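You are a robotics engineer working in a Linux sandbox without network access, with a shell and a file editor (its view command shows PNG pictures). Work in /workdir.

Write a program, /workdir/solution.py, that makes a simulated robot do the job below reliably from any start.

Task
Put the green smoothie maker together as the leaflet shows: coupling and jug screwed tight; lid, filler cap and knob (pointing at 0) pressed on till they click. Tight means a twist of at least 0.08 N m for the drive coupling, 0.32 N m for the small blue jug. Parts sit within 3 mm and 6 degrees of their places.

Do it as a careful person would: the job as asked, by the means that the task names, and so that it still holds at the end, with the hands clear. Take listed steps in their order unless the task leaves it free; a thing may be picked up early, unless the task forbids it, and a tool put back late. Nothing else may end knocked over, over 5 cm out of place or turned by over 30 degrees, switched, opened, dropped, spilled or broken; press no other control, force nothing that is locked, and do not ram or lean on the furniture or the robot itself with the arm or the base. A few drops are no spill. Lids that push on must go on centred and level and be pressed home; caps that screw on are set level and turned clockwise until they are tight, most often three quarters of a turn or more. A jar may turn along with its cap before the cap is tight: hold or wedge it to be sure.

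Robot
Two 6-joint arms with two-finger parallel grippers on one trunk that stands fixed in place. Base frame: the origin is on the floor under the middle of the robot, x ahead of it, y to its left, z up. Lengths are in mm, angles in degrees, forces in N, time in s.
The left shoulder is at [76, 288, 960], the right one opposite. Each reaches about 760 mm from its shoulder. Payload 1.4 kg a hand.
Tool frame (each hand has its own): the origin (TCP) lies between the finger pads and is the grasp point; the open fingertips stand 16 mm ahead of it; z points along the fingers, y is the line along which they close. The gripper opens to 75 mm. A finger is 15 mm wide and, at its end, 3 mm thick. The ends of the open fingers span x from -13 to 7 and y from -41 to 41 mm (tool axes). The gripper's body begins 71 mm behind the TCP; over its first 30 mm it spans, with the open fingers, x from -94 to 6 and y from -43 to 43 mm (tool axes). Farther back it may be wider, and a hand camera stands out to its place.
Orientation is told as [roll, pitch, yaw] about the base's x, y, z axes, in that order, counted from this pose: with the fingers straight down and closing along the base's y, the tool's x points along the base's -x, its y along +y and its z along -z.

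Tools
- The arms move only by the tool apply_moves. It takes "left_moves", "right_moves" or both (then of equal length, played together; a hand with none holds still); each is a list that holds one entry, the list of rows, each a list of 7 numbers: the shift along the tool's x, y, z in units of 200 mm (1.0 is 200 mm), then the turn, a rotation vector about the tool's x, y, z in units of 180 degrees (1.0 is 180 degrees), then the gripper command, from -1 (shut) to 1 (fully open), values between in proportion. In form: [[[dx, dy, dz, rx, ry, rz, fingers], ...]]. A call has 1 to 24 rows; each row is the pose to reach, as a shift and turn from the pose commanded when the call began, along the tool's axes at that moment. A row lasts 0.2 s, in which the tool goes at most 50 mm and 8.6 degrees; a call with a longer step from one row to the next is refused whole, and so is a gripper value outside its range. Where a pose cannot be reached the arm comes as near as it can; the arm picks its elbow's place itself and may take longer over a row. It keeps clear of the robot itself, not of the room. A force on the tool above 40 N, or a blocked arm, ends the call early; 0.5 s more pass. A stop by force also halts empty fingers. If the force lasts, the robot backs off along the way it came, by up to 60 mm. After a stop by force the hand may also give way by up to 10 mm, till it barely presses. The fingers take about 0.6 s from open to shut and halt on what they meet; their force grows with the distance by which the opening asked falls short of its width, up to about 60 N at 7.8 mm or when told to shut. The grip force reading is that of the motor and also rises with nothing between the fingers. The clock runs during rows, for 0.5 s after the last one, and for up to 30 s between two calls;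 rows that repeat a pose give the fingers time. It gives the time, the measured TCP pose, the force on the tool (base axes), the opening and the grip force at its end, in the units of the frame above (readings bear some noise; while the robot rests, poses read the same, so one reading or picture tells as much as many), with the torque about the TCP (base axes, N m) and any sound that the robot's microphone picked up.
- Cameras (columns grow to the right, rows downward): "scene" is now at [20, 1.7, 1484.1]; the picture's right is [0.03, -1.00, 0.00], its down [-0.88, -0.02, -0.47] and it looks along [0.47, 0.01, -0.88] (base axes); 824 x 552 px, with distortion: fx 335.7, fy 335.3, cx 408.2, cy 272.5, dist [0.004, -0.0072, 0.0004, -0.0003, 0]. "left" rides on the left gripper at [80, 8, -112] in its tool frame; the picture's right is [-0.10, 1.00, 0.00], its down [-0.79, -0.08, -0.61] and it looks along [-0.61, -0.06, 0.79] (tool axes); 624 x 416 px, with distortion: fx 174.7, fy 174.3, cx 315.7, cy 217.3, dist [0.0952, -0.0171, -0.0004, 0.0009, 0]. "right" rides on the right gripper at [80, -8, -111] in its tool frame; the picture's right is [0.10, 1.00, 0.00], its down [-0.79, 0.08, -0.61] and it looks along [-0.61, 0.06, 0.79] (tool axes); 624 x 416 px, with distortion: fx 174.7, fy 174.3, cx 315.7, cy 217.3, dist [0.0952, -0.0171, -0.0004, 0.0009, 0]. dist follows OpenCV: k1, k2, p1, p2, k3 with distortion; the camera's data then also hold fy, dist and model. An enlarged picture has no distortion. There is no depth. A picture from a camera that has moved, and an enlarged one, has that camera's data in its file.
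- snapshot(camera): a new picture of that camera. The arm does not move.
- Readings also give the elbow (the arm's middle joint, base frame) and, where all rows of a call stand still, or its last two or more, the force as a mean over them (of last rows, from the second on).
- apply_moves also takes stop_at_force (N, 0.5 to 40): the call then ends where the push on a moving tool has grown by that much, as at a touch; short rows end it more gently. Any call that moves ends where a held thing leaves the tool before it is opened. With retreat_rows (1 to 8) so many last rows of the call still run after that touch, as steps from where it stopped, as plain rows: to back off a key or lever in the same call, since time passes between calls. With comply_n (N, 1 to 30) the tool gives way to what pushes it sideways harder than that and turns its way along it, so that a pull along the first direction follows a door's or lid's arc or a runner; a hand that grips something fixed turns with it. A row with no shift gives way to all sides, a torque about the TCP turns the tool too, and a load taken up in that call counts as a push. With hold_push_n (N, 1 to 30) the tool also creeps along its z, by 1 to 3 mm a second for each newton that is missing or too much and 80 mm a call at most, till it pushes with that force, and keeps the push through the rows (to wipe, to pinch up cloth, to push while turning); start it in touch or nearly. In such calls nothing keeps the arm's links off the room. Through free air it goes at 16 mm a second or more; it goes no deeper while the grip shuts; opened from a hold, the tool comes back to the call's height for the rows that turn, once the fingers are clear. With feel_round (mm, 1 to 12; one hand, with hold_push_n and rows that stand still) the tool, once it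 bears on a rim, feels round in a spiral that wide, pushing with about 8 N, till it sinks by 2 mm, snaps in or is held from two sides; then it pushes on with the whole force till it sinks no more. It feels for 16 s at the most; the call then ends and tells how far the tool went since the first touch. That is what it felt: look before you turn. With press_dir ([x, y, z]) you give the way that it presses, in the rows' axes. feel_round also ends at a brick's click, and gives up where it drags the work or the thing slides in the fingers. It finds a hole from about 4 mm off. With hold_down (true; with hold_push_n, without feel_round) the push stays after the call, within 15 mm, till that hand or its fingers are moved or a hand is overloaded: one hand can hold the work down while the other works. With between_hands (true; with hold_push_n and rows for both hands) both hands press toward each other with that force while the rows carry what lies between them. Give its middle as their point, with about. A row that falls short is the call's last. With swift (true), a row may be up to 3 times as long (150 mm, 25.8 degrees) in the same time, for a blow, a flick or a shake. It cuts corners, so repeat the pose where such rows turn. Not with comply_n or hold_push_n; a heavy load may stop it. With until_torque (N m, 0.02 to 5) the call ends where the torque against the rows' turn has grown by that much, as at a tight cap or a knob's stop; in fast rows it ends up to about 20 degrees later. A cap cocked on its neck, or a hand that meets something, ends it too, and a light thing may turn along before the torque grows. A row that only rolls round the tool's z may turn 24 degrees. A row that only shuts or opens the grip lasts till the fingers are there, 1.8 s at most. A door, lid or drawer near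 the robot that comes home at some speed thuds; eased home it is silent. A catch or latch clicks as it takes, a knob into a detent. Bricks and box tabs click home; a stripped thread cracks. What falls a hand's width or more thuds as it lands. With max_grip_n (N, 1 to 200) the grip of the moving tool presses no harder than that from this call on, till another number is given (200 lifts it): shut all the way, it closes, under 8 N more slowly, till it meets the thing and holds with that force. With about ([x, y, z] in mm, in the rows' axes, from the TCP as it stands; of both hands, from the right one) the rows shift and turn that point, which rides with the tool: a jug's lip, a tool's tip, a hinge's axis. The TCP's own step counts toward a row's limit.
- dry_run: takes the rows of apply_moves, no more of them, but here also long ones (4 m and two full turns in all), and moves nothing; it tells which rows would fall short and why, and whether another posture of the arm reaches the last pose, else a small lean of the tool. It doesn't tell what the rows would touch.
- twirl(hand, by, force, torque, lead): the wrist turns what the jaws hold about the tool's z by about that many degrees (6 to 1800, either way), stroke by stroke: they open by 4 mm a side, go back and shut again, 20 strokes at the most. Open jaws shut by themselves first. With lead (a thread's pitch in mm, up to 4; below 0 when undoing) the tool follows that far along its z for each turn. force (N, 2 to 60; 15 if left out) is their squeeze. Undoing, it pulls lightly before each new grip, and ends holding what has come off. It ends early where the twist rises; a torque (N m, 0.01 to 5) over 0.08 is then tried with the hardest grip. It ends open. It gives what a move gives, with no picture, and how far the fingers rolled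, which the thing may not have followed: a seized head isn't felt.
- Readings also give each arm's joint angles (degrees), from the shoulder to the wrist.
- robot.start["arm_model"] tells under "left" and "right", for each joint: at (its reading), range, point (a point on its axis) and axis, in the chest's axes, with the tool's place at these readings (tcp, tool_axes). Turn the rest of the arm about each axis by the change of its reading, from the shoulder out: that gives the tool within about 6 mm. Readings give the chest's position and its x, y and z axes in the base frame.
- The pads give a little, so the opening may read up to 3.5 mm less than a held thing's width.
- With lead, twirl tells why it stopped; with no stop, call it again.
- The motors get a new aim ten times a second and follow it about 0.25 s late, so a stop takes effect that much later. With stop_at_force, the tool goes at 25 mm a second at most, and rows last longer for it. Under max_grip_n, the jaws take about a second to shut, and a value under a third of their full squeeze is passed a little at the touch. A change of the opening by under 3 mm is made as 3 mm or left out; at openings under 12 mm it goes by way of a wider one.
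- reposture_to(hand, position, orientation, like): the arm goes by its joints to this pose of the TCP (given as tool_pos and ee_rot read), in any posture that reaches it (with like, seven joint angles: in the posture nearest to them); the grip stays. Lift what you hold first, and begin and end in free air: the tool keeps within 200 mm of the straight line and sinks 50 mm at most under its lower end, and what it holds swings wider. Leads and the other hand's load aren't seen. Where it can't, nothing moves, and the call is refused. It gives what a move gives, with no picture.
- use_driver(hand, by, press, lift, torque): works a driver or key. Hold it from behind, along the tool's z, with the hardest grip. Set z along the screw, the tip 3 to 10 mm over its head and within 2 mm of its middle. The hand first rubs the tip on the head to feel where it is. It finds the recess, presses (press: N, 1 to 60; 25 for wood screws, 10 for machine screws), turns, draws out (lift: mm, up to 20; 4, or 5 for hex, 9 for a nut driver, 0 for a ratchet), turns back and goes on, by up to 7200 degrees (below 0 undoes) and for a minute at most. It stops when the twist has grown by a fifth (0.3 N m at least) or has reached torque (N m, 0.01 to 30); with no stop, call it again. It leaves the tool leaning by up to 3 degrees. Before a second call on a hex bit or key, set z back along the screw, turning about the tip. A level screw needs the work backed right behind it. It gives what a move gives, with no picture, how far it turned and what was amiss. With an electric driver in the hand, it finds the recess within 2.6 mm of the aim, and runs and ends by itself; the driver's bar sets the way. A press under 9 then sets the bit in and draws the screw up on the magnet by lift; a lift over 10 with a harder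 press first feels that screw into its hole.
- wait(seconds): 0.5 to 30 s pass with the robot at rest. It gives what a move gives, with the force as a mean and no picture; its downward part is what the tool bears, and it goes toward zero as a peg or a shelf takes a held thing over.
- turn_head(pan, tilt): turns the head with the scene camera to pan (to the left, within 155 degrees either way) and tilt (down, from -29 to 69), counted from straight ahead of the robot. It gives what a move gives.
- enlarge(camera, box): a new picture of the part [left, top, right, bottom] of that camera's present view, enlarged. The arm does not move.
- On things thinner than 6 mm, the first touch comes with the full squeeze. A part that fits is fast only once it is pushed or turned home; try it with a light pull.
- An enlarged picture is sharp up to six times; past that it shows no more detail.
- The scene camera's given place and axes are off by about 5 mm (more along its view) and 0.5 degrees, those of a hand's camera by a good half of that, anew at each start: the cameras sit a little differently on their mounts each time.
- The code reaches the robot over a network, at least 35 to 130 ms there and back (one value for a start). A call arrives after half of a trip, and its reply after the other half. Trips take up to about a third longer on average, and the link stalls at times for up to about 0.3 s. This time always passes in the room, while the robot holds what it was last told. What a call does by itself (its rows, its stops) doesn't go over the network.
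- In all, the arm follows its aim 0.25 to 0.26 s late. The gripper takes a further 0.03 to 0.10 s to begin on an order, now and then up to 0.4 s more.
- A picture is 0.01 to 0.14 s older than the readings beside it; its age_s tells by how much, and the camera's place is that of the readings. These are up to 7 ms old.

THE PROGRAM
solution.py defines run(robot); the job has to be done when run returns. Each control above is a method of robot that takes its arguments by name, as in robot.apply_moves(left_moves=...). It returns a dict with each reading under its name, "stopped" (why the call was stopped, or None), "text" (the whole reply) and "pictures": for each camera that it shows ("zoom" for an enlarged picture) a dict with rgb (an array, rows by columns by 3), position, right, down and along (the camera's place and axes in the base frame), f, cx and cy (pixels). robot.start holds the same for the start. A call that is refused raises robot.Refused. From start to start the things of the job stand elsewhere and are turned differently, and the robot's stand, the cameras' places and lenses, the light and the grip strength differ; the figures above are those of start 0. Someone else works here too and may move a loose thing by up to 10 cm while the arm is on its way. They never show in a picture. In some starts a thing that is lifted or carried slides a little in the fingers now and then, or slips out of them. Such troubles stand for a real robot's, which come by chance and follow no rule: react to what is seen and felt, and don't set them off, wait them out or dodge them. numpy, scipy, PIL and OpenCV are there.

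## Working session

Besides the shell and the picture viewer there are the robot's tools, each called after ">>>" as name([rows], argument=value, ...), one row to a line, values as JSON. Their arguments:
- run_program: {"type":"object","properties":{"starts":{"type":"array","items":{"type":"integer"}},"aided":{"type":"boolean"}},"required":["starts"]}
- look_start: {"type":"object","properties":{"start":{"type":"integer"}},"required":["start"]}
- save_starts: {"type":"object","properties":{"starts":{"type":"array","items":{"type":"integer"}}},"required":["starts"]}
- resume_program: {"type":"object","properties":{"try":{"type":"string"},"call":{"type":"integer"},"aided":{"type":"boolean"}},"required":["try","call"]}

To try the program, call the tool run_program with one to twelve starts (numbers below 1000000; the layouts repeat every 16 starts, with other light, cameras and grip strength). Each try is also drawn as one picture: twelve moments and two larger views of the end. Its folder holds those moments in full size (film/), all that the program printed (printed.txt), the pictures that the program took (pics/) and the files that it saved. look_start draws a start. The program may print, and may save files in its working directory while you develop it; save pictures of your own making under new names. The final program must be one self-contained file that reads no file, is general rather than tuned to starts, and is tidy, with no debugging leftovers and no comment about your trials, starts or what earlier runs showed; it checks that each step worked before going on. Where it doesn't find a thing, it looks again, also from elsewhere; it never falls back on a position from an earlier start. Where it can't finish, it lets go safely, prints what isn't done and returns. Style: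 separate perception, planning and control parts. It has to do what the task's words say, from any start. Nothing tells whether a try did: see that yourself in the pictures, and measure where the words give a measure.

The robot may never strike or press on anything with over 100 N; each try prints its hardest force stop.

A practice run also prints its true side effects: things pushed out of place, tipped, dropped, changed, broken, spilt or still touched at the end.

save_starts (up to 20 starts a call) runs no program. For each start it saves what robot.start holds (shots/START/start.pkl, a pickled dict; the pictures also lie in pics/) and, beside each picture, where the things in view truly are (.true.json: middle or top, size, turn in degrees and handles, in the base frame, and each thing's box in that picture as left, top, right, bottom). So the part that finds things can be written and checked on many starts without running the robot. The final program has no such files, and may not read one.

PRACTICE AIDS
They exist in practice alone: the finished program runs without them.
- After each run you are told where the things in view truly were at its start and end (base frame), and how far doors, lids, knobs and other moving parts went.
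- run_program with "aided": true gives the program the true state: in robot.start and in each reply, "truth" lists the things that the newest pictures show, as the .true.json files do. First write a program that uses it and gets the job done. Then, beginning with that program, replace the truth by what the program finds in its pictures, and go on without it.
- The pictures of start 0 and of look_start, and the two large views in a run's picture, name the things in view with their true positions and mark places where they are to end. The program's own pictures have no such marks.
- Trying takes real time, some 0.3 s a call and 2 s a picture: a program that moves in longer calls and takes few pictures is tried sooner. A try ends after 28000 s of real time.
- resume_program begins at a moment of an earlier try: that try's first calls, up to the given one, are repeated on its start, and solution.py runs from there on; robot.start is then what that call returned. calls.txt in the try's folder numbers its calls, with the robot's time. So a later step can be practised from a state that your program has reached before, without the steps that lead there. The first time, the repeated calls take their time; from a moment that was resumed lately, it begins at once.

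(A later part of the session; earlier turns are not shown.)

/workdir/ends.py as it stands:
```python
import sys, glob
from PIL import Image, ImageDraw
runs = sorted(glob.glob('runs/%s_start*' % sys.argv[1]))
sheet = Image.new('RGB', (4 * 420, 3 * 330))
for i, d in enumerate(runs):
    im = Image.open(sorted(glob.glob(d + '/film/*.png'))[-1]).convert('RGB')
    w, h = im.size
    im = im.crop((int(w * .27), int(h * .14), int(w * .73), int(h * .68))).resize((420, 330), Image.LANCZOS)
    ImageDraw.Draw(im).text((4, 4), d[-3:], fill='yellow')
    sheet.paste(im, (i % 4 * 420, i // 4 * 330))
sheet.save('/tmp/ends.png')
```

>>> run_program(starts=[385,388,389,390,391,392,393,394,395,396,397,398])

```text
start 385: the program ran to its end; ended at 885 s after 762 calls; force stops 0; side effects: none; picture: runs/068_start385/film.png
truly, at the start (base frame, mm): green motor base middle [609.0, -7.0, 792.0], turned -86.0 degrees; jug foot middle [592.0, 282.0, 760.0], turned 75.0 degrees; sealing ring middle [575.0, 179.0, 754.0], turned -87.0 degrees; speed knob middle [454.0, 260.0, 753.0], turned -32.0 degrees; drive coupling middle [480.0, 173.0, 750.0], turned -87.0 degrees; small blue jug middle [614.0, -336.0, 819.0], turned 96.0 degrees; small black lid middle [510.0, -213.0, 759.0], turned -84.0 degrees; yellow filler cap middle [503.0, -378.0, 758.0], turned -84.0 degrees; baking tray middle [563.0, -285.0, 746.0], turned -84.0 degrees
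truly, at the end (base frame, mm): green motor base middle [464.0, -8.0, 792.0], turned -87.0 degrees; jug foot middle [499.0, -8.0, 848.0], turned 92.0 degrees; sealing ring middle [498.0, -7.0, 854.0], turned -123.0 degrees; speed knob middle [406.0, -10.0, 783.0], turned -87.0 degrees; drive coupling middle [500.0, -6.0, 838.0], turned -84.0 degrees; small blue jug middle [499.0, 14.0, 931.0], turned -89.0 degrees; small black lid middle [499.0, -8.0, 1011.0], turned -59.0 degrees; yellow filler cap middle [499.0, -8.0, 1032.0], turned -39.0 degrees; baking tray middle [531.0, 236.0, 746.0], turned -87.0 degrees; baking tray middle [563.0, -285.0, 746.0], turned -84.0 degrees
jug: stopped in row 8 (right hand): the held thing left the tool
The smoothie maker is put together.

start 388: the program ran to its end; ended at 828 s after 718 calls; force stops 0; side effects: none; picture: runs/068_start388/film.png
truly, at the start (base frame, mm): green motor base middle [499.0, -116.0, 792.0], turned -96.0 degrees; jug foot middle [518.0, 157.0, 760.0], turned 171.0 degrees; sealing ring middle [546.0, 71.0, 754.0], turned -88.0 degrees; speed knob middle [444.0, 247.0, 753.0], turned -107.0 degrees; drive coupling middle [451.0, 67.0, 750.0], turned -88.0 degrees; small blue jug middle [601.0, -466.0, 819.0], turned 95.0 degrees; small black lid middle [499.0, -340.0, 759.0], turned -85.0 degrees; yellow filler cap middle [489.0, -505.0, 758.0], turned -85.0 degrees; baking tray middle [504.0, 129.0, 746.0], turned -88.0 degrees; baking tray middle [551.0, -414.0, 746.0], turned -85.0 degrees
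truly, at the end (base frame, mm): green motor base middle [476.0, -80.0, 792.0], turned -94.0 degrees; jug foot middle [513.0, -83.0, 848.0], turned 86.0 degrees; sealing ring middle [513.0, -83.0, 854.0], turned -119.0 degrees; speed knob middle [418.0, -75.0, 783.0], turned -95.0 degrees; small blue jug middle [514.0, -61.0, 931.0], turned -93.0 degrees; small black lid middle [513.0, -83.0, 1011.0], turned -55.0 degrees; yellow filler cap middle [513.0, -83.0, 1032.0], turned -35.0 degrees; baking tray middle [551.0, -414.0, 746.0], turned -85.0 degrees
The smoothie maker is put together.

start 389: the program ran to its end; ended at 879 s after 785 calls; force stops 0; side effects: none; picture: runs/068_start389/film.png
truly, at the start (base frame, mm): green motor base middle [481.0, -99.0, 792.0], turned -88.0 degrees; jug foot middle [617.0, 226.0, 760.0], turned 60.0 degrees; sealing ring middle [578.0, 80.0, 754.0], turned -90.0 degrees; speed knob middle [512.0, 155.0, 753.0], turned 109.0 degrees; drive coupling middle [483.0, 80.0, 750.0], turned -90.0 degrees; small blue jug middle [564.0, -461.0, 819.0], turned 92.0 degrees; small black lid middle [470.0, -330.0, 759.0], turned -88.0 degrees; yellow filler cap middle [450.0, -494.0, 758.0], turned -88.0 degrees; baking tray middle [517.0, -406.0, 746.0], turned -88.0 degrees
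truly, at the end (base frame, mm): green motor base middle [480.0, -97.0, 792.0], turned -91.0 degrees; jug foot middle [516.0, -98.0, 848.0], turned 89.0 degrees; sealing ring middle [516.0, -97.0, 854.0], turned -111.0 degrees; speed knob middle [421.0, -96.0, 783.0], turned -89.0 degrees; drive coupling middle [515.0, -98.0, 838.0], turned -113.0 degrees; small blue jug middle [516.0, -77.0, 931.0], turned -91.0 degrees; small black lid middle [516.0, -98.0, 1011.0], turned -58.0 degrees; yellow filler cap middle [516.0, -98.0, 1032.0], turned -38.0 degrees; baking tray middle [517.0, -406.0, 746.0], turned -88.0 degrees
coupling: the coupling is not where it was
The smoothie maker is put together.

start 390: the program ran to its end; ended at 805 s after 691 calls; force stops 0; side effects: none; picture: runs/068_start390/film.png
truly, at the start (base frame, mm): green motor base middle [512.0, -16.0, 792.0], turned -74.0 degrees; jug foot middle [569.0, 348.0, 760.0], turned 132.0 degrees; sealing ring middle [528.0, 180.0, 754.0], turned -90.0 degrees; speed knob middle [423.0, 336.0, 753.0], turned 1.0 degrees; drive coupling middle [433.0, 180.0, 750.0], turned -90.0 degrees; small blue jug middle [498.0, -355.0, 819.0], turned 90.0 degrees; small black lid middle [408.0, -221.0, 759.0], turned -90.0 degrees; yellow filler cap middle [383.0, -384.0, 758.0], turned -90.0 degrees; baking tray middle [488.0, 240.0, 746.0], turned -90.0 degrees; baking tray middle [453.0, -299.0, 746.0], turned -90.0 degrees
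truly, at the end (base frame, mm): green motor base middle [431.0, -5.0, 792.0], turned -76.0 degrees; jug foot middle [465.0, 4.0, 848.0], turned 103.0 degrees; sealing ring middle [465.0, 5.0, 854.0], turned -121.0 degrees; speed knob middle [374.0, -19.0, 783.0], turned -77.0 degrees; drive coupling middle [465.0, 3.0, 838.0], turned -115.0 degrees; small blue jug middle [460.0, 25.0, 931.0], turned -77.0 degrees; small black lid middle [465.0, 4.0, 1011.0], turned -70.0 degrees; yellow filler cap middle [465.0, 4.0, 1032.0], turned -40.0 degrees; baking tray middle [453.0, -299.0, 746.0], turned -90.0 degrees; baking tray middle [488.0, 240.0, 746.0], turned -90.0 degrees
knob: the base is not where it was
The smoothie maker is put together.

start 391: the program ran to its end; ended at 970 s after 893 calls; force stops 0; side effects: none; picture: runs/068_start391/film.png
truly, at the start (base frame, mm): green motor base middle [528.0, -18.0, 792.0], turned -97.0 degrees; jug foot middle [542.0, 311.0, 760.0], turned 28.0 degrees; sealing ring middle [574.0, 174.0, 754.0], turned -88.0 degrees; speed knob middle [438.0, 225.0, 753.0], turned 137.0 degrees; drive coupling middle [479.0, 171.0, 750.0], turned -88.0 degrees; small blue jug middle [570.0, -326.0, 819.0], turned 91.0 degrees; small black lid middle [477.0, -194.0, 759.0], turned -89.0 degrees; yellow filler cap middle [455.0, -357.0, 758.0], turned -89.0 degrees; baking tray middle [533.0, 232.0, 746.0], turned -88.0 degrees; baking tray middle [524.0, -271.0, 746.0], turned -89.0 degrees
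truly, at the end (base frame, mm): green motor base middle [485.0, 3.0, 792.0], turned -101.0 degrees; jug foot middle [521.0, -2.0, 848.0], turned -101.0 degrees; sealing ring middle [521.0, -1.0, 854.0], turned -119.0 degrees; speed knob middle [428.0, 14.0, 783.0], turned -101.0 degrees; drive coupling middle [520.0, -3.0, 838.0], turned -95.0 degrees; small blue jug middle [525.0, 19.0, 931.0], turned -102.0 degrees; small black lid middle [521.0, -2.0, 1011.0], turned -69.0 degrees; yellow filler cap middle [521.0, -2.0, 1032.0], turned -49.0 degrees; baking tray middle [524.0, -271.0, 746.0], turned -89.0 degrees; baking tray middle [533.0, 232.0, 746.0], turned -88.0 degrees
knob: the knob does not go in
The smoothie maker is put together.

start 392: the program ran to its end; ended at 799 s after 721 calls; force stops 0; side effects: none; picture: runs/068_start392/film.png
truly, at the start (base frame, mm): green motor base middle [542.0, 43.0, 792.0], turned -83.0 degrees; jug foot middle [578.0, 350.0, 760.0], turned -70.0 degrees; sealing ring middle [578.0, 230.0, 754.0], turned -90.0 degrees; speed knob middle [489.0, 318.0, 753.0], turned 73.0 degrees; drive coupling middle [483.0, 230.0, 750.0], turned -90.0 degrees; small blue jug middle [612.0, -314.0, 819.0], turned 82.0 degrees; small black lid middle [542.0, -168.0, 759.0], turned -98.0 degrees; yellow filler cap middle [494.0, -326.0, 758.0], turned -98.0 degrees; baking tray middle [575.0, -252.0, 746.0], turned -98.0 degrees
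truly, at the end (base frame, mm): green motor base middle [489.0, -5.0, 792.0], turned -88.0 degrees; jug foot middle [525.0, -5.0, 848.0], turned -89.0 degrees; sealing ring middle [524.0, -5.0, 854.0], turned -120.0 degrees; speed knob middle [430.0, -7.0, 783.0], turned -87.0 degrees; small blue jug middle [524.0, 17.0, 931.0], turned -90.0 degrees; small black lid middle [525.0, -5.0, 1011.0], turned -82.0 degrees; yellow filler cap middle [525.0, -5.0, 1032.0], turned -63.0 degrees; baking tray middle [538.0, 290.0, 746.0], turned -90.0 degrees
The smoothie maker is put together.

start 393: the program ran to its end; ended at 867 s after 709 calls; force stops 0; side effects: none; picture: runs/068_start393/film.png
truly, at the start (base frame, mm): green motor base middle [582.0, -69.0, 792.0], turned 95.0 degrees; jug foot middle [598.0, 254.0, 760.0], turned -40.0 degrees; sealing ring middle [552.0, 120.0, 754.0], turned -96.0 degrees; speed knob middle [455.0, 320.0, 753.0], turned -125.0 degrees; drive coupling middle [457.0, 130.0, 750.0], turned -96.0 degrees; small blue jug middle [617.0, -389.0, 819.0], turned 104.0 degrees; small black lid middle [497.0, -280.0, 759.0], turned -76.0 degrees; yellow filler cap middle [512.0, -444.0, 758.0], turned -76.0 degrees; baking tray middle [518.0, 184.0, 746.0], turned -96.0 degrees; baking tray middle [559.0, -345.0, 746.0], turned -76.0 degrees
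truly, at the end (base frame, mm): green motor base middle [440.0, -75.0, 792.0], turned 115.0 degrees; jug foot middle [408.0, -89.0, 848.0], turned -65.0 degrees; sealing ring middle [407.0, -90.0, 854.0], turned -130.0 degrees; speed knob middle [493.0, -50.0, 783.0], turned 116.0 degrees; drive coupling middle [408.0, -90.0, 838.0], turned -118.0 degrees; small blue jug middle [416.0, -109.0, 931.0], turned 114.0 degrees; small black lid middle [408.0, -89.0, 1011.0], turned -53.0 degrees; yellow filler cap middle [408.0, -89.0, 1032.0], turned -31.0 degrees; baking tray middle [559.0, -345.0, 746.0], turned -76.0 degrees
The smoothie maker is put together.

start 394: the program ran to its end; ended at 941 s after 779 calls; force stops 0; side effects: none; picture: runs/068_start394/film.png
truly, at the start (base frame, mm): green motor base middle [505.0, -4.0, 792.0], turned -85.0 degrees; jug foot middle [559.0, 310.0, 760.0], turned -172.0 degrees; sealing ring middle [528.0, 180.0, 754.0], turned -90.0 degrees; speed knob middle [421.0, 314.0, 753.0], turned -131.0 degrees; drive coupling middle [433.0, 180.0, 750.0], turned -90.0 degrees; small blue jug middle [568.0, -336.0, 819.0], turned 93.0 degrees; small black lid middle [472.0, -205.0, 759.0], turned -87.0 degrees; yellow filler cap middle [454.0, -369.0, 758.0], turned -87.0 degrees; baking tray middle [520.0, -281.0, 746.0], turned -87.0 degrees; baking tray middle [488.0, 240.0, 746.0], turned -90.0 degrees
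truly, at the end (base frame, mm): green motor base middle [427.0, -2.0, 792.0], turned -86.0 degrees; jug foot middle [463.0, 2.0, 848.0], turned 94.0 degrees; sealing ring middle [462.0, 2.0, 854.0], turned -104.0 degrees; speed knob middle [368.0, -6.0, 783.0], turned -86.0 degrees; drive coupling middle [462.0, 1.0, 838.0], turned -99.0 degrees; small blue jug middle [461.0, 23.0, 931.0], turned -86.0 degrees; small black lid middle [463.0, 2.0, 1011.0], turned -67.0 degrees; yellow filler cap middle [463.0, 2.0, 1032.0], turned -43.0 degrees; baking tray middle [488.0, 240.0, 746.0], turned -90.0 degrees; baking tray middle [520.0, -281.0, 746.0], turned -87.0 degrees
coupling: stopped in row 2 (left hand): the held thing left the tool
ring: the seat of the ring is out of reach
jug: the jug has slid in the fingers
The smoothie maker is put together.

start 395: the program ran to its end; ended at 857 s after 745 calls; force stops 0; side effects: none; picture: runs/068_start395/film.png
truly, at the start (base frame, mm): green motor base middle [492.0, -121.0, 792.0], turned -82.0 degrees; jug foot middle [568.0, 185.0, 760.0], turned 5.0 degrees; sealing ring middle [560.0, 82.0, 754.0], turned -88.0 degrees; speed knob middle [431.0, 264.0, 753.0], turned 93.0 degrees; drive coupling middle [465.0, 79.0, 750.0], turned -88.0 degrees; small blue jug middle [552.0, -441.0, 819.0], turned 83.0 degrees; small black lid middle [478.0, -297.0, 759.0], turned -97.0 degrees; yellow filler cap middle [434.0, -456.0, 758.0], turned -97.0 degrees; baking tray middle [518.0, 141.0, 746.0], turned -88.0 degrees; baking tray middle [514.0, -380.0, 746.0], turned -97.0 degrees
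truly, at the end (base frame, mm): green motor base middle [481.0, -96.0, 792.0], turned -83.0 degrees; jug foot middle [516.0, -93.0, 848.0], turned -84.0 degrees; sealing ring middle [516.0, -93.0, 854.0], turned -118.0 degrees; speed knob middle [422.0, -103.0, 783.0], turned -81.0 degrees; drive coupling middle [516.0, -91.0, 838.0], turned -106.0 degrees; small blue jug middle [514.0, -71.0, 931.0], turned -83.0 degrees; small black lid middle [516.0, -93.0, 1011.0], turned -72.0 degrees; yellow filler cap middle [516.0, -93.0, 1032.0], turned -47.0 degrees; baking tray middle [514.0, -380.0, 746.0], turned -97.0 degrees
ring: stopped in row 6 (left hand): the held thing left the tool
The smoothie maker is put together.

start 396: the program ran to its end; ended at 754 s after 657 calls; force stops 0; side effects: none; picture: runs/068_start396/film.png
truly, at the start (base frame, mm): green motor base middle [524.0, 15.0, 792.0], turned -92.0 degrees; jug foot middle [542.0, 353.0, 760.0], turned -120.0 degrees; sealing ring middle [525.0, 216.0, 754.0], turned -83.0 degrees; speed knob middle [421.0, 276.0, 753.0], turned 172.0 degrees; drive coupling middle [431.0, 204.0, 750.0], turned -83.0 degrees; small blue jug middle [561.0, -284.0, 819.0], turned 98.0 degrees; small black lid middle [453.0, -163.0, 759.0], turned -82.0 degrees; yellow filler cap middle [451.0, -328.0, 758.0], turned -82.0 degrees; baking tray middle [478.0, 270.0, 746.0], turned -83.0 degrees; baking tray middle [509.0, -234.0, 746.0], turned -82.0 degrees
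truly, at the end (base frame, mm): green motor base middle [427.0, 3.0, 792.0], turned -96.0 degrees; jug foot middle [462.0, 0.0, 848.0], turned -97.0 degrees; sealing ring middle [461.0, 0.0, 854.0], turned -111.0 degrees; speed knob middle [369.0, 10.0, 783.0], turned -94.0 degrees; drive coupling middle [462.0, -1.0, 838.0], turned -94.0 degrees; small blue jug middle [465.0, 21.0, 931.0], turned -97.0 degrees; small black lid middle [462.0, 0.0, 1011.0], turned -59.0 degrees; yellow filler cap middle [462.0, 0.0, 1032.0], turned -42.0 degrees; baking tray middle [478.0, 270.0, 746.0], turned -83.0 degrees; baking tray middle [509.0, -234.0, 746.0], turned -82.0 degrees
The smoothie maker is put together.

start 397: the program ran to its end; ended at 886 s after 793 calls; force stops 0; side effects: none; picture: runs/068_start397/film.png
truly, at the start (base frame, mm): green motor base middle [584.0, 47.0, 792.0], turned -86.0 degrees; jug foot middle [568.0, 349.0, 760.0], turned -73.0 degrees; sealing ring middle [562.0, 229.0, 754.0], turned -93.0 degrees; speed knob middle [432.0, 347.0, 753.0], turned 133.0 degrees; drive coupling middle [467.0, 234.0, 750.0], turned -93.0 degrees; small blue jug middle [609.0, -277.0, 819.0], turned 86.0 degrees; small black lid middle [528.0, -137.0, 759.0], turned -94.0 degrees; yellow filler cap middle [493.0, -298.0, 758.0], turned -94.0 degrees; baking tray middle [525.0, 291.0, 746.0], turned -93.0 degrees; baking tray middle [568.0, -217.0, 746.0], turned -94.0 degrees
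truly, at the end (base frame, mm): green motor base middle [482.0, 10.0, 792.0], turned -89.0 degrees; jug foot middle [518.0, 10.0, 848.0], turned -89.0 degrees; sealing ring middle [518.0, 10.0, 854.0], turned -123.0 degrees; speed knob middle [423.0, 9.0, 783.0], turned -90.0 degrees; drive coupling middle [517.0, 10.0, 838.0], turned -113.0 degrees; small blue jug middle [518.0, 31.0, 931.0], turned -90.0 degrees; small black lid middle [518.0, 10.0, 1011.0], turned -78.0 degrees; yellow filler cap middle [518.0, 10.0, 1032.0], turned -59.0 degrees; baking tray middle [525.0, 291.0, 746.0], turned -93.0 degrees
The smoothie maker is put together.

start 398: the program ran to its end; ended at 815 s after 690 calls; force stops 0; side effects: none; picture: runs/068_start398/film.png
truly, at the start (base frame, mm): green motor base middle [514.0, 22.0, 792.0], turned -86.0 degrees; jug foot middle [422.0, 321.0, 760.0], turned 85.0 degrees; sealing ring middle [513.0, 228.0, 754.0], turned -86.0 degrees; drive coupling middle [418.0, 222.0, 750.0], turned -86.0 degrees; small blue jug middle [553.0, -298.0, 819.0], turned 105.0 degrees; small black lid middle [431.0, -191.0, 759.0], turned -75.0 degrees; yellow filler cap middle [449.0, -355.0, 758.0], turned -75.0 degrees; baking tray middle [469.0, 286.0, 746.0], turned -86.0 degrees; baking tray middle [495.0, -255.0, 746.0], turned -75.0 degrees
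truly, at the end (base frame, mm): green motor base middle [417.0, -5.0, 792.0], turned -90.0 degrees; jug foot middle [453.0, -4.0, 848.0], turned 90.0 degrees; sealing ring middle [453.0, -4.0, 854.0], turned -128.0 degrees; speed knob middle [359.0, -6.0, 783.0], turned -89.0 degrees; small blue jug middle [453.0, 17.0, 931.0], turned -90.0 degrees; small black lid middle [453.0, -4.0, 1011.0], turned -55.0 degrees; yellow filler cap middle [453.0, -4.0, 1032.0], turned -30.0 degrees; baking tray middle [469.0, 285.0, 746.0], turned -86.0 degrees; baking tray middle [495.0, -255.0, 746.0], turned -75.0 degrees
coupling: the coupling is not where it was
The smoothie maker is put together.
```

```bash
cd /workdir && python3 ends.py 068 && cmp solution.py final_v18.py && echo same
```

```text
same
```

View /tmp/ends.png

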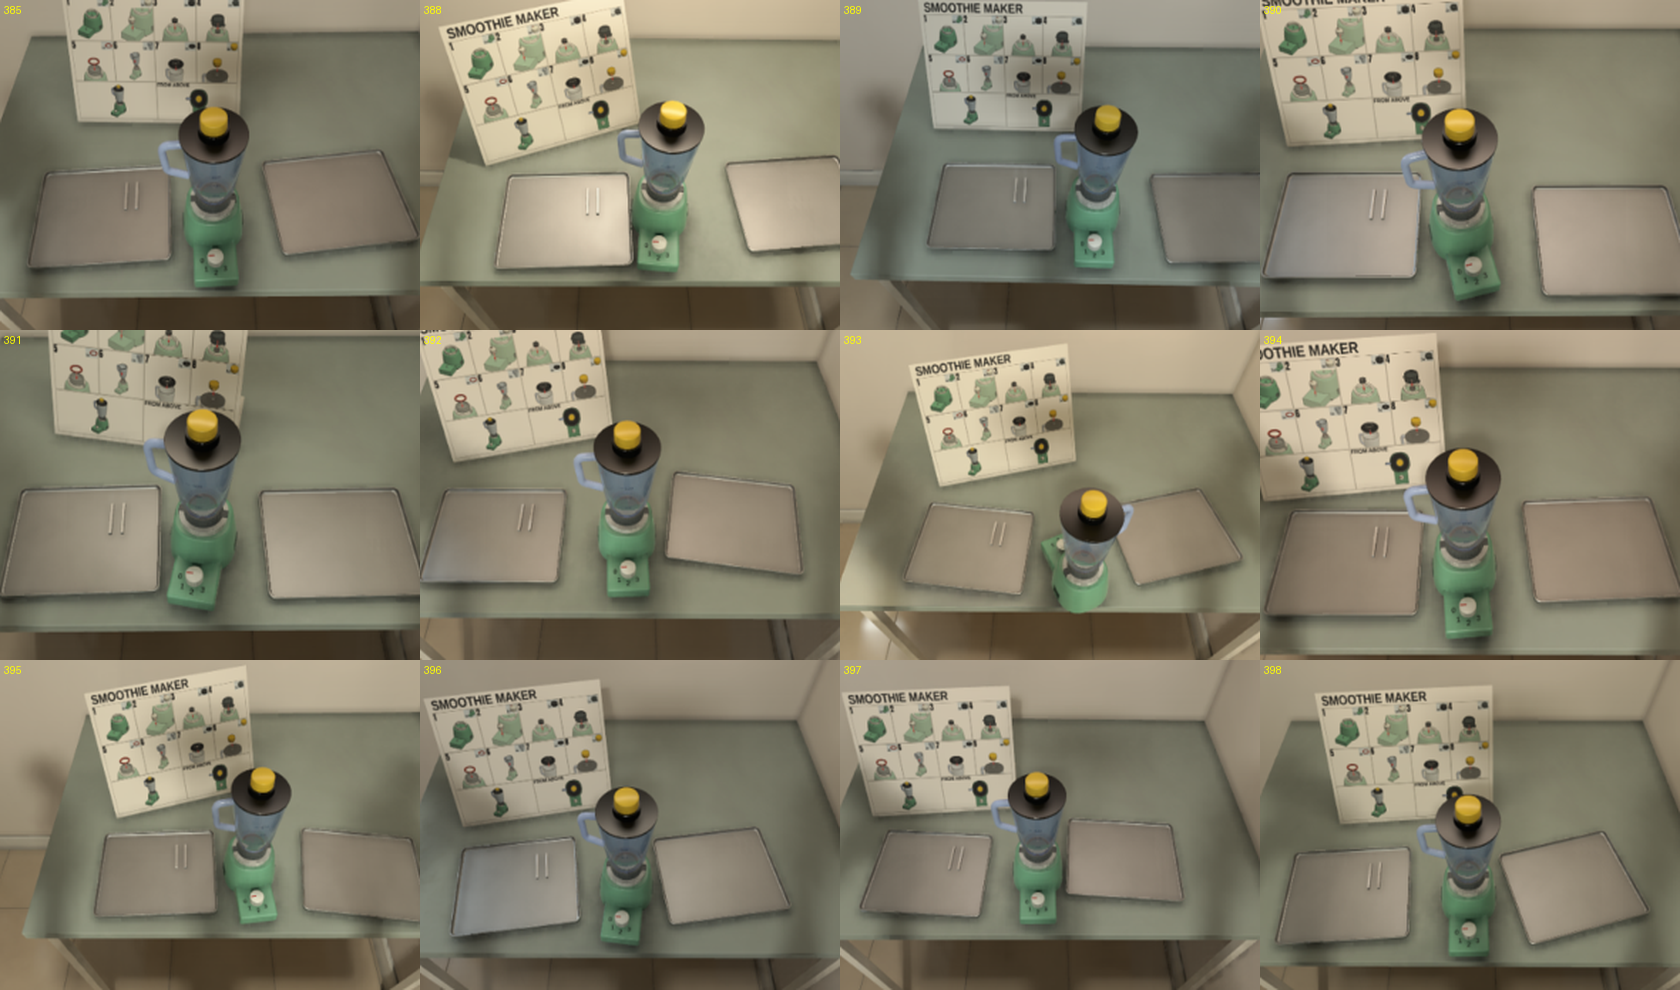

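```bash
cd /workdir; cmp solution.py final_v18.py && echo same; wc -l solution.py; ls -d tries/* 2>/dev/null | tail -5; ls | head -80
```

```text
same
2399 solution.py
__pycache__
base1.pkl
baseviews.pkl
build.sh
bundle.py
cal12.pkl
cal12b.pkl
dev.py
dev_run.py
devvis.py
dv.py
e1.py
e2.py
e3.py
e4.py
e5.py
e6.py
e7.py
e8.py
ed.py
ends.py
exp1.py
exp10.py
exp11.py
exp12.py
exp2.py
exp3.py
exp4.py
exp5.py
exp6.py
exp7.py
exp8.py
exp9.py
exp_from.py
exp_knob.py
exp_left.py
exp_pull.py
fails.py
final_v10.py
final_v13.py
final_v15.py
final_v16.py
final_v17.py
final_v18.py
glyphs.pkl
harness.py
ik.py
ims_base.pkl
ims_foot.pkl
ims_knob.pkl
kin.py
lg.sh
lr.sh
lv.sh
mont.py
pics
res1.pkl
runs
shapes0.py
shapes1.py
shots
solution.py
src
src_v1
src_v10
src_v11
src_v12
src_v13
src_v14
src_v15
src_v16
src_v17
src_v18
src_v2
src_v3
src_v4
src_v5
src_v6
src_v7
```

>>> run_program(starts=[399,400,401,402,403,404,405,406,407,408])

```text
start 399: the program ran to its end; ended at 881 s after 795 calls; force stops 0; side effects: none; picture: runs/069_start399/film.png
truly, at the start (base frame, mm): green motor base middle [418.0, -31.0, 792.0], turned -59.0 degrees; jug foot middle [290.0, 300.0, 760.0], turned 148.0 degrees; sealing ring middle [352.0, 182.0, 754.0], turned -45.0 degrees; speed knob middle [231.0, 175.0, 753.0], turned -96.0 degrees; drive coupling middle [285.0, 115.0, 750.0], turned -45.0 degrees; small blue jug middle [765.0, -201.0, 819.0], turned 116.0 degrees; small black lid middle [625.0, -121.0, 759.0], turned -64.0 degrees; baking tray middle [281.0, 197.0, 746.0], turned -45.0 degrees; leaflet middle [525.0, 404.0, 873.0], turned -45.0 degrees
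truly, at the end (base frame, mm): green motor base middle [418.0, -31.0, 792.0], turned -59.0 degrees; jug foot middle [448.0, -11.0, 848.0], turned 121.0 degrees; sealing ring middle [448.0, -11.0, 854.0], turned -111.0 degrees; speed knob middle [368.0, -61.0, 783.0], turned -57.0 degrees; small blue jug middle [436.0, 7.0, 931.0], turned -57.0 degrees; small black lid middle [448.0, -11.0, 1011.0], turned -44.0 degrees; yellow filler cap middle [448.0, -11.0, 1033.0], turned -29.0 degrees; leaflet middle [525.0, 404.0, 873.0], turned -45.0 degrees; baking tray middle [282.0, 197.0, 746.0], turned -45.0 degrees
The smoothie maker is put together.

start 400: the program ran to its end; ended at 878 s after 748 calls; force stops 0; side effects: none; picture: runs/069_start400/film.png
truly, at the start (base frame, mm): green motor base middle [425.0, -21.0, 792.0], turned -56.0 degrees; jug foot middle [306.0, 281.0, 760.0], turned 83.0 degrees; sealing ring middle [352.0, 182.0, 754.0], turned -45.0 degrees; speed knob middle [183.0, 162.0, 753.0], turned -115.0 degrees; drive coupling middle [285.0, 115.0, 750.0], turned -45.0 degrees; small blue jug middle [731.0, -208.0, 819.0], turned 144.0 degrees; small black lid middle [569.0, -201.0, 759.0], turned -36.0 degrees; yellow filler cap middle [685.0, -318.0, 758.0], turned -36.0 degrees; baking tray middle [281.0, 197.0, 746.0], turned -45.0 degrees; leaflet middle [632.0, 346.0, 873.0], turned -34.0 degrees
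truly, at the end (base frame, mm): green motor base middle [421.0, -16.0, 792.0], turned -64.0 degrees; jug foot middle [453.0, 1.0, 848.0], turned 115.0 degrees; sealing ring middle [454.0, 0.0, 854.0], turned -122.0 degrees; speed knob middle [369.0, -41.0, 783.0], turned -63.0 degrees; drive coupling middle [453.0, 0.0, 838.0], turned -48.0 degrees; small blue jug middle [444.0, 20.0, 931.0], turned -64.0 degrees; small black lid middle [453.0, 1.0, 1011.0], turned 0.0 degrees; yellow filler cap middle [453.0, 1.0, 1032.0], turned -1.0 degrees; baking tray middle [282.0, 197.0, 746.0], turned -45.0 degrees; leaflet middle [632.0, 346.0, 873.0], turned -34.0 degrees
lid: the lid is not where it was
The smoothie maker is put together.

start 401: the program ran to its end; ended at 840 s after 729 calls; force stops 0; side effects: none; picture: runs/069_start401/film.png
truly, at the start (base frame, mm): green motor base middle [609.0, -7.0, 792.0], turned -86.0 degrees; jug foot middle [592.0, 282.0, 760.0], turned 75.0 degrees; sealing ring middle [575.0, 179.0, 754.0], turned -87.0 degrees; speed knob middle [454.0, 260.0, 753.0], turned -32.0 degrees; drive coupling middle [480.0, 173.0, 750.0], turned -87.0 degrees; small blue jug middle [614.0, -336.0, 819.0], turned 96.0 degrees; small black lid middle [510.0, -213.0, 759.0], turned -84.0 degrees; yellow filler cap middle [503.0, -378.0, 758.0], turned -84.0 degrees; baking tray middle [563.0, -285.0, 746.0], turned -84.0 degrees; baking tray middle [531.0, 236.0, 746.0], turned -87.0 degrees
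truly, at the end (base frame, mm): green motor base middle [463.0, -6.0, 792.0], turned -86.0 degrees; jug foot middle [498.0, -5.0, 848.0], turned 93.0 degrees; sealing ring middle [497.0, -5.0, 854.0], turned -122.0 degrees; speed knob middle [404.0, -10.0, 783.0], turned -86.0 degrees; drive coupling middle [498.0, -4.0, 838.0], turned -95.0 degrees; small blue jug middle [497.0, 16.0, 931.0], turned -87.0 degrees; small black lid middle [498.0, -5.0, 1011.0], turned -65.0 degrees; yellow filler cap middle [498.0, -5.0, 1032.0], turned -36.0 degrees; baking tray middle [531.0, 236.0, 746.0], turned -87.0 degrees
jug: stopped in row 5 (right hand): the held thing left the tool
The smoothie maker is put together.

start 402: the program ran to its end; ended at 821 s after 728 calls; force stops 0; side effects: none; picture: runs/069_start402/film.png
truly, at the start (base frame, mm): green motor base middle [458.0, 6.0, 792.0], turned 139.0 degrees; jug foot middle [295.0, 265.0, 760.0], turned 131.0 degrees; sealing ring middle [351.0, 162.0, 754.0], turned -42.0 degrees; speed knob middle [210.0, 117.0, 753.0], turned -124.0 degrees; drive coupling middle [287.0, 92.0, 750.0], turned -42.0 degrees; small blue jug middle [703.0, -198.0, 819.0], turned 136.0 degrees; small black lid middle [544.0, -168.0, 759.0], turned -44.0 degrees; yellow filler cap middle [643.0, -300.0, 758.0], turned -44.0 degrees; baking tray middle [280.0, 173.0, 746.0], turned -42.0 degrees; leaflet middle [554.0, 343.0, 873.0], turned -60.0 degrees
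truly, at the end (base frame, mm): green motor base middle [458.0, 6.0, 792.0], turned 139.0 degrees; jug foot middle [434.0, -20.0, 848.0], turned 138.0 degrees; sealing ring middle [434.0, -19.0, 854.0], turned -119.0 degrees; speed knob middle [496.0, 51.0, 783.0], turned 141.0 degrees; drive coupling middle [435.0, -20.0, 838.0], turned -22.0 degrees; small blue jug middle [451.0, -33.0, 931.0], turned 141.0 degrees; small black lid middle [434.0, -20.0, 1011.0], turned -25.0 degrees; yellow filler cap middle [434.0, -20.0, 1033.0], turned -9.0 degrees; baking tray middle [281.0, 173.0, 746.0], turned -42.0 degrees; leaflet middle [554.0, 343.0, 873.0], turned -60.0 degrees
knob: the knob is not where it was
The smoothie maker is put together.

start 403: the program ran to its end; ended at 786 s after 695 calls; force stops 0; side effects: none; picture: runs/069_start403/film.png
truly, at the start (base frame, mm): green motor base middle [411.0, -28.0, 792.0], turned 132.0 degrees; jug foot middle [279.0, 299.0, 760.0], turned 128.0 degrees; sealing ring middle [355.0, 177.0, 754.0], turned -43.0 degrees; speed knob middle [220.0, 129.0, 753.0], turned -93.0 degrees; drive coupling middle [290.0, 108.0, 750.0], turned -43.0 degrees; small blue jug middle [730.0, -171.0, 819.0], turned 140.0 degrees; small black lid middle [569.0, -155.0, 759.0], turned -40.0 degrees; yellow filler cap middle [679.0, -278.0, 758.0], turned -40.0 degrees; baking tray middle [284.0, 190.0, 746.0], turned -43.0 degrees; leaflet middle [562.0, 325.0, 873.0], turned -47.0 degrees
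truly, at the end (base frame, mm): green motor base middle [411.0, -28.0, 792.0], turned 132.0 degrees; jug foot middle [384.0, -50.0, 848.0], turned 131.0 degrees; sealing ring middle [383.0, -50.0, 854.0], turned -128.0 degrees; speed knob middle [454.0, 11.0, 783.0], turned 133.0 degrees; drive coupling middle [384.0, -51.0, 838.0], turned -33.0 degrees; small blue jug middle [398.0, -67.0, 931.0], turned 130.0 degrees; small black lid middle [384.0, -50.0, 1011.0], turned -19.0 degrees; yellow filler cap middle [384.0, -50.0, 1032.0], turned -5.0 degrees; baking tray middle [284.0, 190.0, 746.0], turned -43.0 degrees; leaflet middle [562.0, 325.0, 873.0], turned -47.0 degrees
The smoothie maker is put together.

start 404: the program ran to its end; ended at 893 s after 767 calls; force stops 0; side effects: none; picture: runs/069_start404/film.png
truly, at the start (base frame, mm): green motor base middle [499.0, -116.0, 792.0], turned -96.0 degrees; jug foot middle [518.0, 157.0, 760.0], turned 171.0 degrees; sealing ring middle [546.0, 71.0, 754.0], turned -88.0 degrees; speed knob middle [444.0, 247.0, 753.0], turned -107.0 degrees; drive coupling middle [451.0, 67.0, 750.0], turned -88.0 degrees; small blue jug middle [601.0, -466.0, 819.0], turned 95.0 degrees; small black lid middle [499.0, -340.0, 759.0], turned -85.0 degrees; yellow filler cap middle [489.0, -505.0, 758.0], turned -85.0 degrees; baking tray middle [504.0, 129.0, 746.0], turned -88.0 degrees; baking tray middle [551.0, -414.0, 746.0], turned -85.0 degrees
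truly, at the end (base frame, mm): green motor base middle [482.0, -89.0, 792.0], turned -98.0 degrees; jug foot middle [516.0, -95.0, 848.0], turned 82.0 degrees; sealing ring middle [516.0, -95.0, 854.0], turned -125.0 degrees; speed knob middle [424.0, -81.0, 783.0], turned -98.0 degrees; small blue jug middle [520.0, -74.0, 931.0], turned -99.0 degrees; small black lid middle [516.0, -95.0, 1011.0], turned -51.0 degrees; yellow filler cap middle [516.0, -95.0, 1032.0], turned -35.0 degrees; baking tray middle [551.0, -414.0, 746.0], turned -85.0 degrees
The smoothie maker is put together.

start 405: the program ran to its end; ended at 910 s after 844 calls; force stops 0; side effects: none; picture: runs/069_start405/film.png
truly, at the start (base frame, mm): green motor base middle [481.0, -99.0, 792.0], turned -88.0 degrees; jug foot middle [617.0, 226.0, 760.0], turned 60.0 degrees; sealing ring middle [578.0, 80.0, 754.0], turned -90.0 degrees; speed knob middle [512.0, 155.0, 753.0], turned 109.0 degrees; drive coupling middle [483.0, 80.0, 750.0], turned -90.0 degrees; small blue jug middle [564.0, -461.0, 819.0], turned 92.0 degrees; small black lid middle [470.0, -330.0, 759.0], turned -88.0 degrees; yellow filler cap middle [450.0, -494.0, 758.0], turned -88.0 degrees; baking tray middle [517.0, -406.0, 746.0], turned -88.0 degrees
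truly, at the end (base frame, mm): green motor base middle [480.0, -98.0, 792.0], turned -89.0 degrees; jug foot middle [517.0, -98.0, 848.0], turned 91.0 degrees; sealing ring middle [516.0, -99.0, 854.0], turned -113.0 degrees; speed knob middle [422.0, -99.0, 783.0], turned -88.0 degrees; drive coupling middle [516.0, -97.0, 838.0], turned -106.0 degrees; small blue jug middle [516.0, -77.0, 931.0], turned -88.0 degrees; small black lid middle [517.0, -98.0, 1011.0], turned -58.0 degrees; yellow filler cap middle [517.0, -98.0, 1032.0], turned -38.0 degrees; baking tray middle [517.0, -406.0, 746.0], turned -88.0 degrees
knob: the knob is not where it was
The smoothie maker is put together.

start 406: the program ran to its end; ended at 802 s after 671 calls; force stops 0; side effects: none; picture: runs/069_start406/film.png
truly, at the start (base frame, mm): green motor base middle [512.0, -16.0, 792.0], turned -74.0 degrees; jug foot middle [569.0, 348.0, 760.0], turned 132.0 degrees; sealing ring middle [528.0, 180.0, 754.0], turned -90.0 degrees; speed knob middle [423.0, 336.0, 753.0], turned 1.0 degrees; drive coupling middle [433.0, 180.0, 750.0], turned -90.0 degrees; small blue jug middle [498.0, -355.0, 819.0], turned 90.0 degrees; small black lid middle [408.0, -221.0, 759.0], turned -90.0 degrees; yellow filler cap middle [383.0, -384.0, 758.0], turned -90.0 degrees; baking tray middle [453.0, -299.0, 746.0], turned -90.0 degrees; baking tray middle [488.0, 240.0, 746.0], turned -90.0 degrees
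truly, at the end (base frame, mm): green motor base middle [431.0, -8.0, 792.0], turned -79.0 degrees; jug foot middle [466.0, -2.0, 848.0], turned 101.0 degrees; sealing ring middle [465.0, -2.0, 854.0], turned -108.0 degrees; speed knob middle [373.0, -20.0, 783.0], turned -79.0 degrees; drive coupling middle [466.0, -2.0, 838.0], turned -81.0 degrees; small blue jug middle [462.0, 19.0, 931.0], turned -79.0 degrees; small black lid middle [466.0, -2.0, 1011.0], turned -66.0 degrees; yellow filler cap middle [466.0, -2.0, 1032.0], turned -40.0 degrees; baking tray middle [453.0, -299.0, 746.0], turned -90.0 degrees; baking tray middle [489.0, 241.0, 746.0], turned -90.0 degrees
The smoothie maker is put together.

start 407: the program ran to its end; ended at 834 s after 726 calls; force stops 0; side effects: none; picture: runs/069_start407/film.png
truly, at the start (base frame, mm): green motor base middle [528.0, -18.0, 792.0], turned -97.0 degrees; jug foot middle [542.0, 311.0, 760.0], turned 28.0 degrees; sealing ring middle [574.0, 174.0, 754.0], turned -88.0 degrees; speed knob middle [438.0, 225.0, 753.0], turned 137.0 degrees; drive coupling middle [479.0, 171.0, 750.0], turned -88.0 degrees; small blue jug middle [570.0, -326.0, 819.0], turned 91.0 degrees; small black lid middle [477.0, -194.0, 759.0], turned -89.0 degrees; yellow filler cap middle [455.0, -357.0, 758.0], turned -89.0 degrees; baking tray middle [524.0, -271.0, 746.0], turned -89.0 degrees; baking tray middle [533.0, 232.0, 746.0], turned -88.0 degrees
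truly, at the end (base frame, mm): green motor base middle [485.0, 8.0, 792.0], turned -101.0 degrees; jug foot middle [520.0, 1.0, 848.0], turned 78.0 degrees; sealing ring middle [521.0, 1.0, 854.0], turned -114.0 degrees; speed knob middle [427.0, 20.0, 783.0], turned -101.0 degrees; drive coupling middle [520.0, 1.0, 838.0], turned -89.0 degrees; small blue jug middle [525.0, 22.0, 931.0], turned -103.0 degrees; small black lid middle [520.0, 1.0, 1011.0], turned -70.0 degrees; yellow filler cap middle [520.0, 1.0, 1032.0], turned -44.0 degrees; baking tray middle [524.0, -271.0, 746.0], turned -89.0 degrees; baking tray middle [533.0, 232.0, 746.0], turned -88.0 degrees
The smoothie maker is put together.

start 408: the program ran to its end; ended at 786 s after 675 calls; force stops 0; side effects: none; picture: runs/069_start408/film.png
truly, at the start (base frame, mm): green motor base middle [542.0, 43.0, 792.0], turned -83.0 degrees; jug foot middle [578.0, 350.0, 760.0], turned -70.0 degrees; sealing ring middle [578.0, 230.0, 754.0], turned -90.0 degrees; speed knob middle [489.0, 318.0, 753.0], turned 73.0 degrees; drive coupling middle [483.0, 230.0, 750.0], turned -90.0 degrees; small blue jug middle [612.0, -314.0, 819.0], turned 82.0 degrees; small black lid middle [542.0, -168.0, 759.0], turned -98.0 degrees; yellow filler cap middle [494.0, -326.0, 758.0], turned -98.0 degrees; baking tray middle [575.0, -252.0, 746.0], turned -98.0 degrees; baking tray middle [538.0, 290.0, 746.0], turned -90.0 degrees
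truly, at the end (base frame, mm): green motor base middle [467.0, 0.0, 792.0], turned -90.0 degrees; jug foot middle [502.0, 2.0, 848.0], turned -90.0 degrees; sealing ring middle [502.0, 2.0, 854.0], turned -118.0 degrees; speed knob middle [408.0, 0.0, 783.0], turned -88.0 degrees; drive coupling middle [502.0, 1.0, 838.0], turned -101.0 degrees; small blue jug middle [502.0, 23.0, 931.0], turned -91.0 degrees; small black lid middle [502.0, 2.0, 1011.0], turned -78.0 degrees; yellow filler cap middle [502.0, 2.0, 1032.0], turned -59.0 degrees; baking tray middle [538.0, 290.0, 746.0], turned -90.0 degrees
The smoothie maker is put together.
```

```bash
cd /workdir; python3 ends.py 069; for s in 399 400 401 402 403 404 405 406 407 408; do echo "== $s"; cat runs/069_start$s/printed.txt | head -10; done; cmp solution.py final_v18.py && echo same
```

```text
== 399
The smoothie maker is put together.
== 400
lid: the lid is not where it was
The smoothie maker is put together.
== 401
jug: stopped in row 5 (right hand): the held thing left the tool
The smoothie maker is put together.
== 402
knob: the knob is not where it was
The smoothie maker is put together.
== 403
The smoothie maker is put together.
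== 404
The smoothie maker is put together.
== 405
knob: the knob is not where it was
The smoothie maker is put together.
== 406
The smoothie maker is put together.
== 407
The smoothie maker is put together.
== 408
The smoothie maker is put together.
same
```

View /tmp/ends.png

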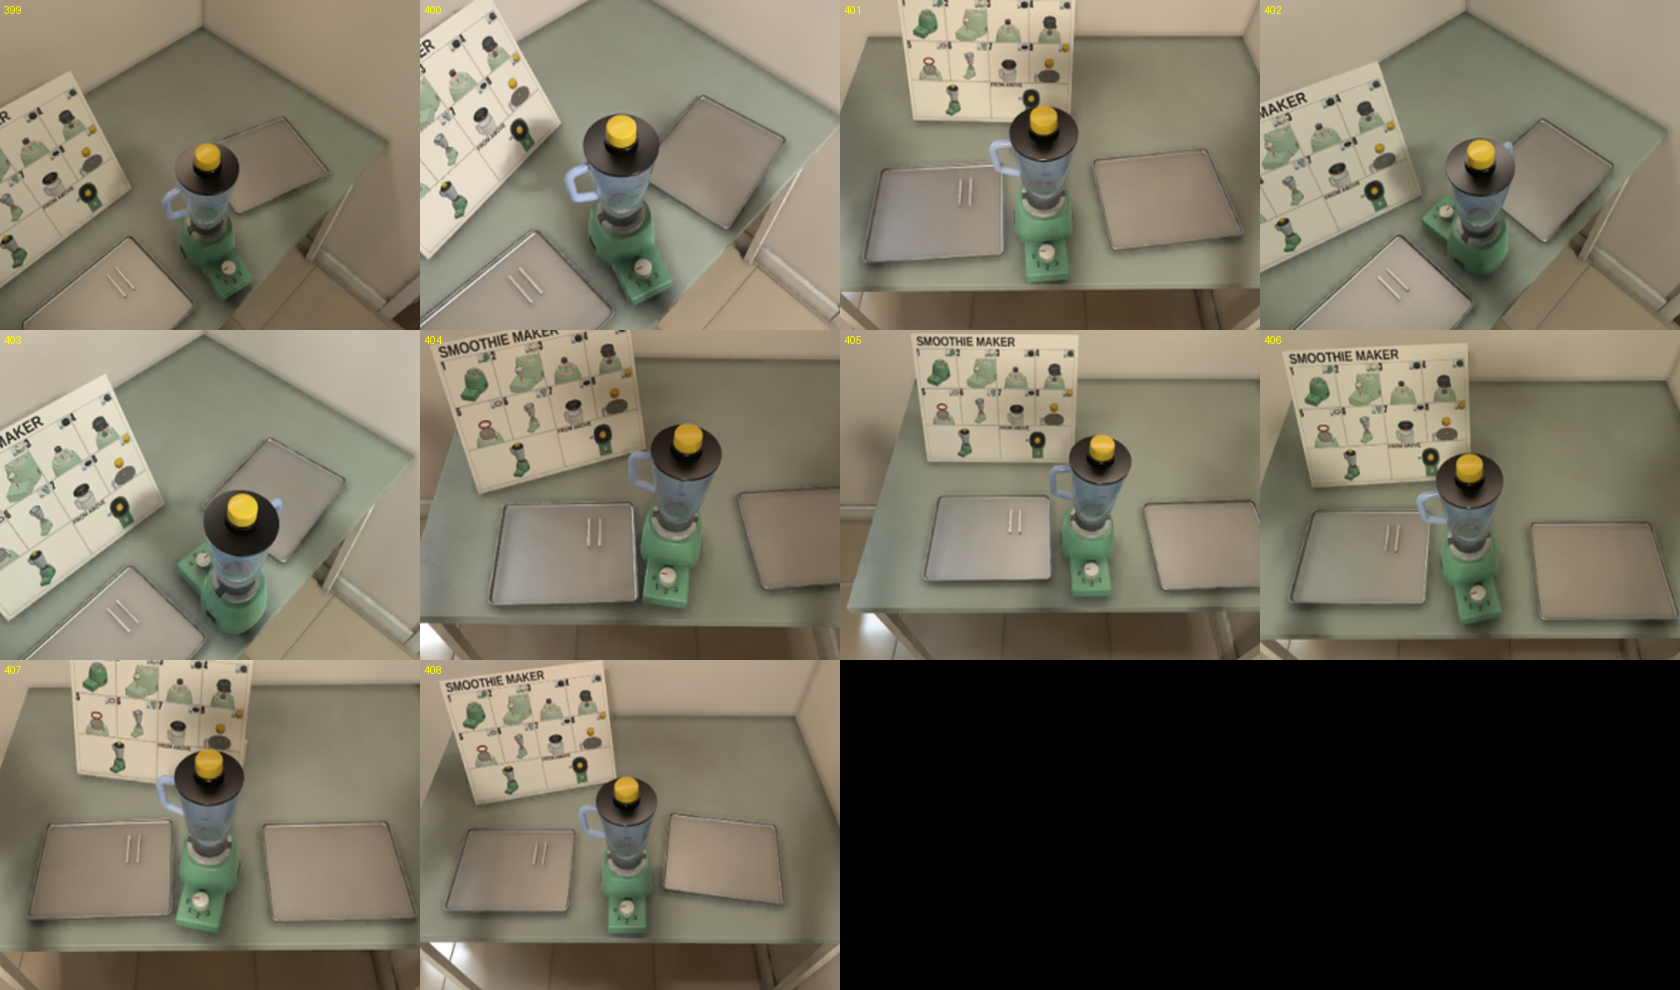

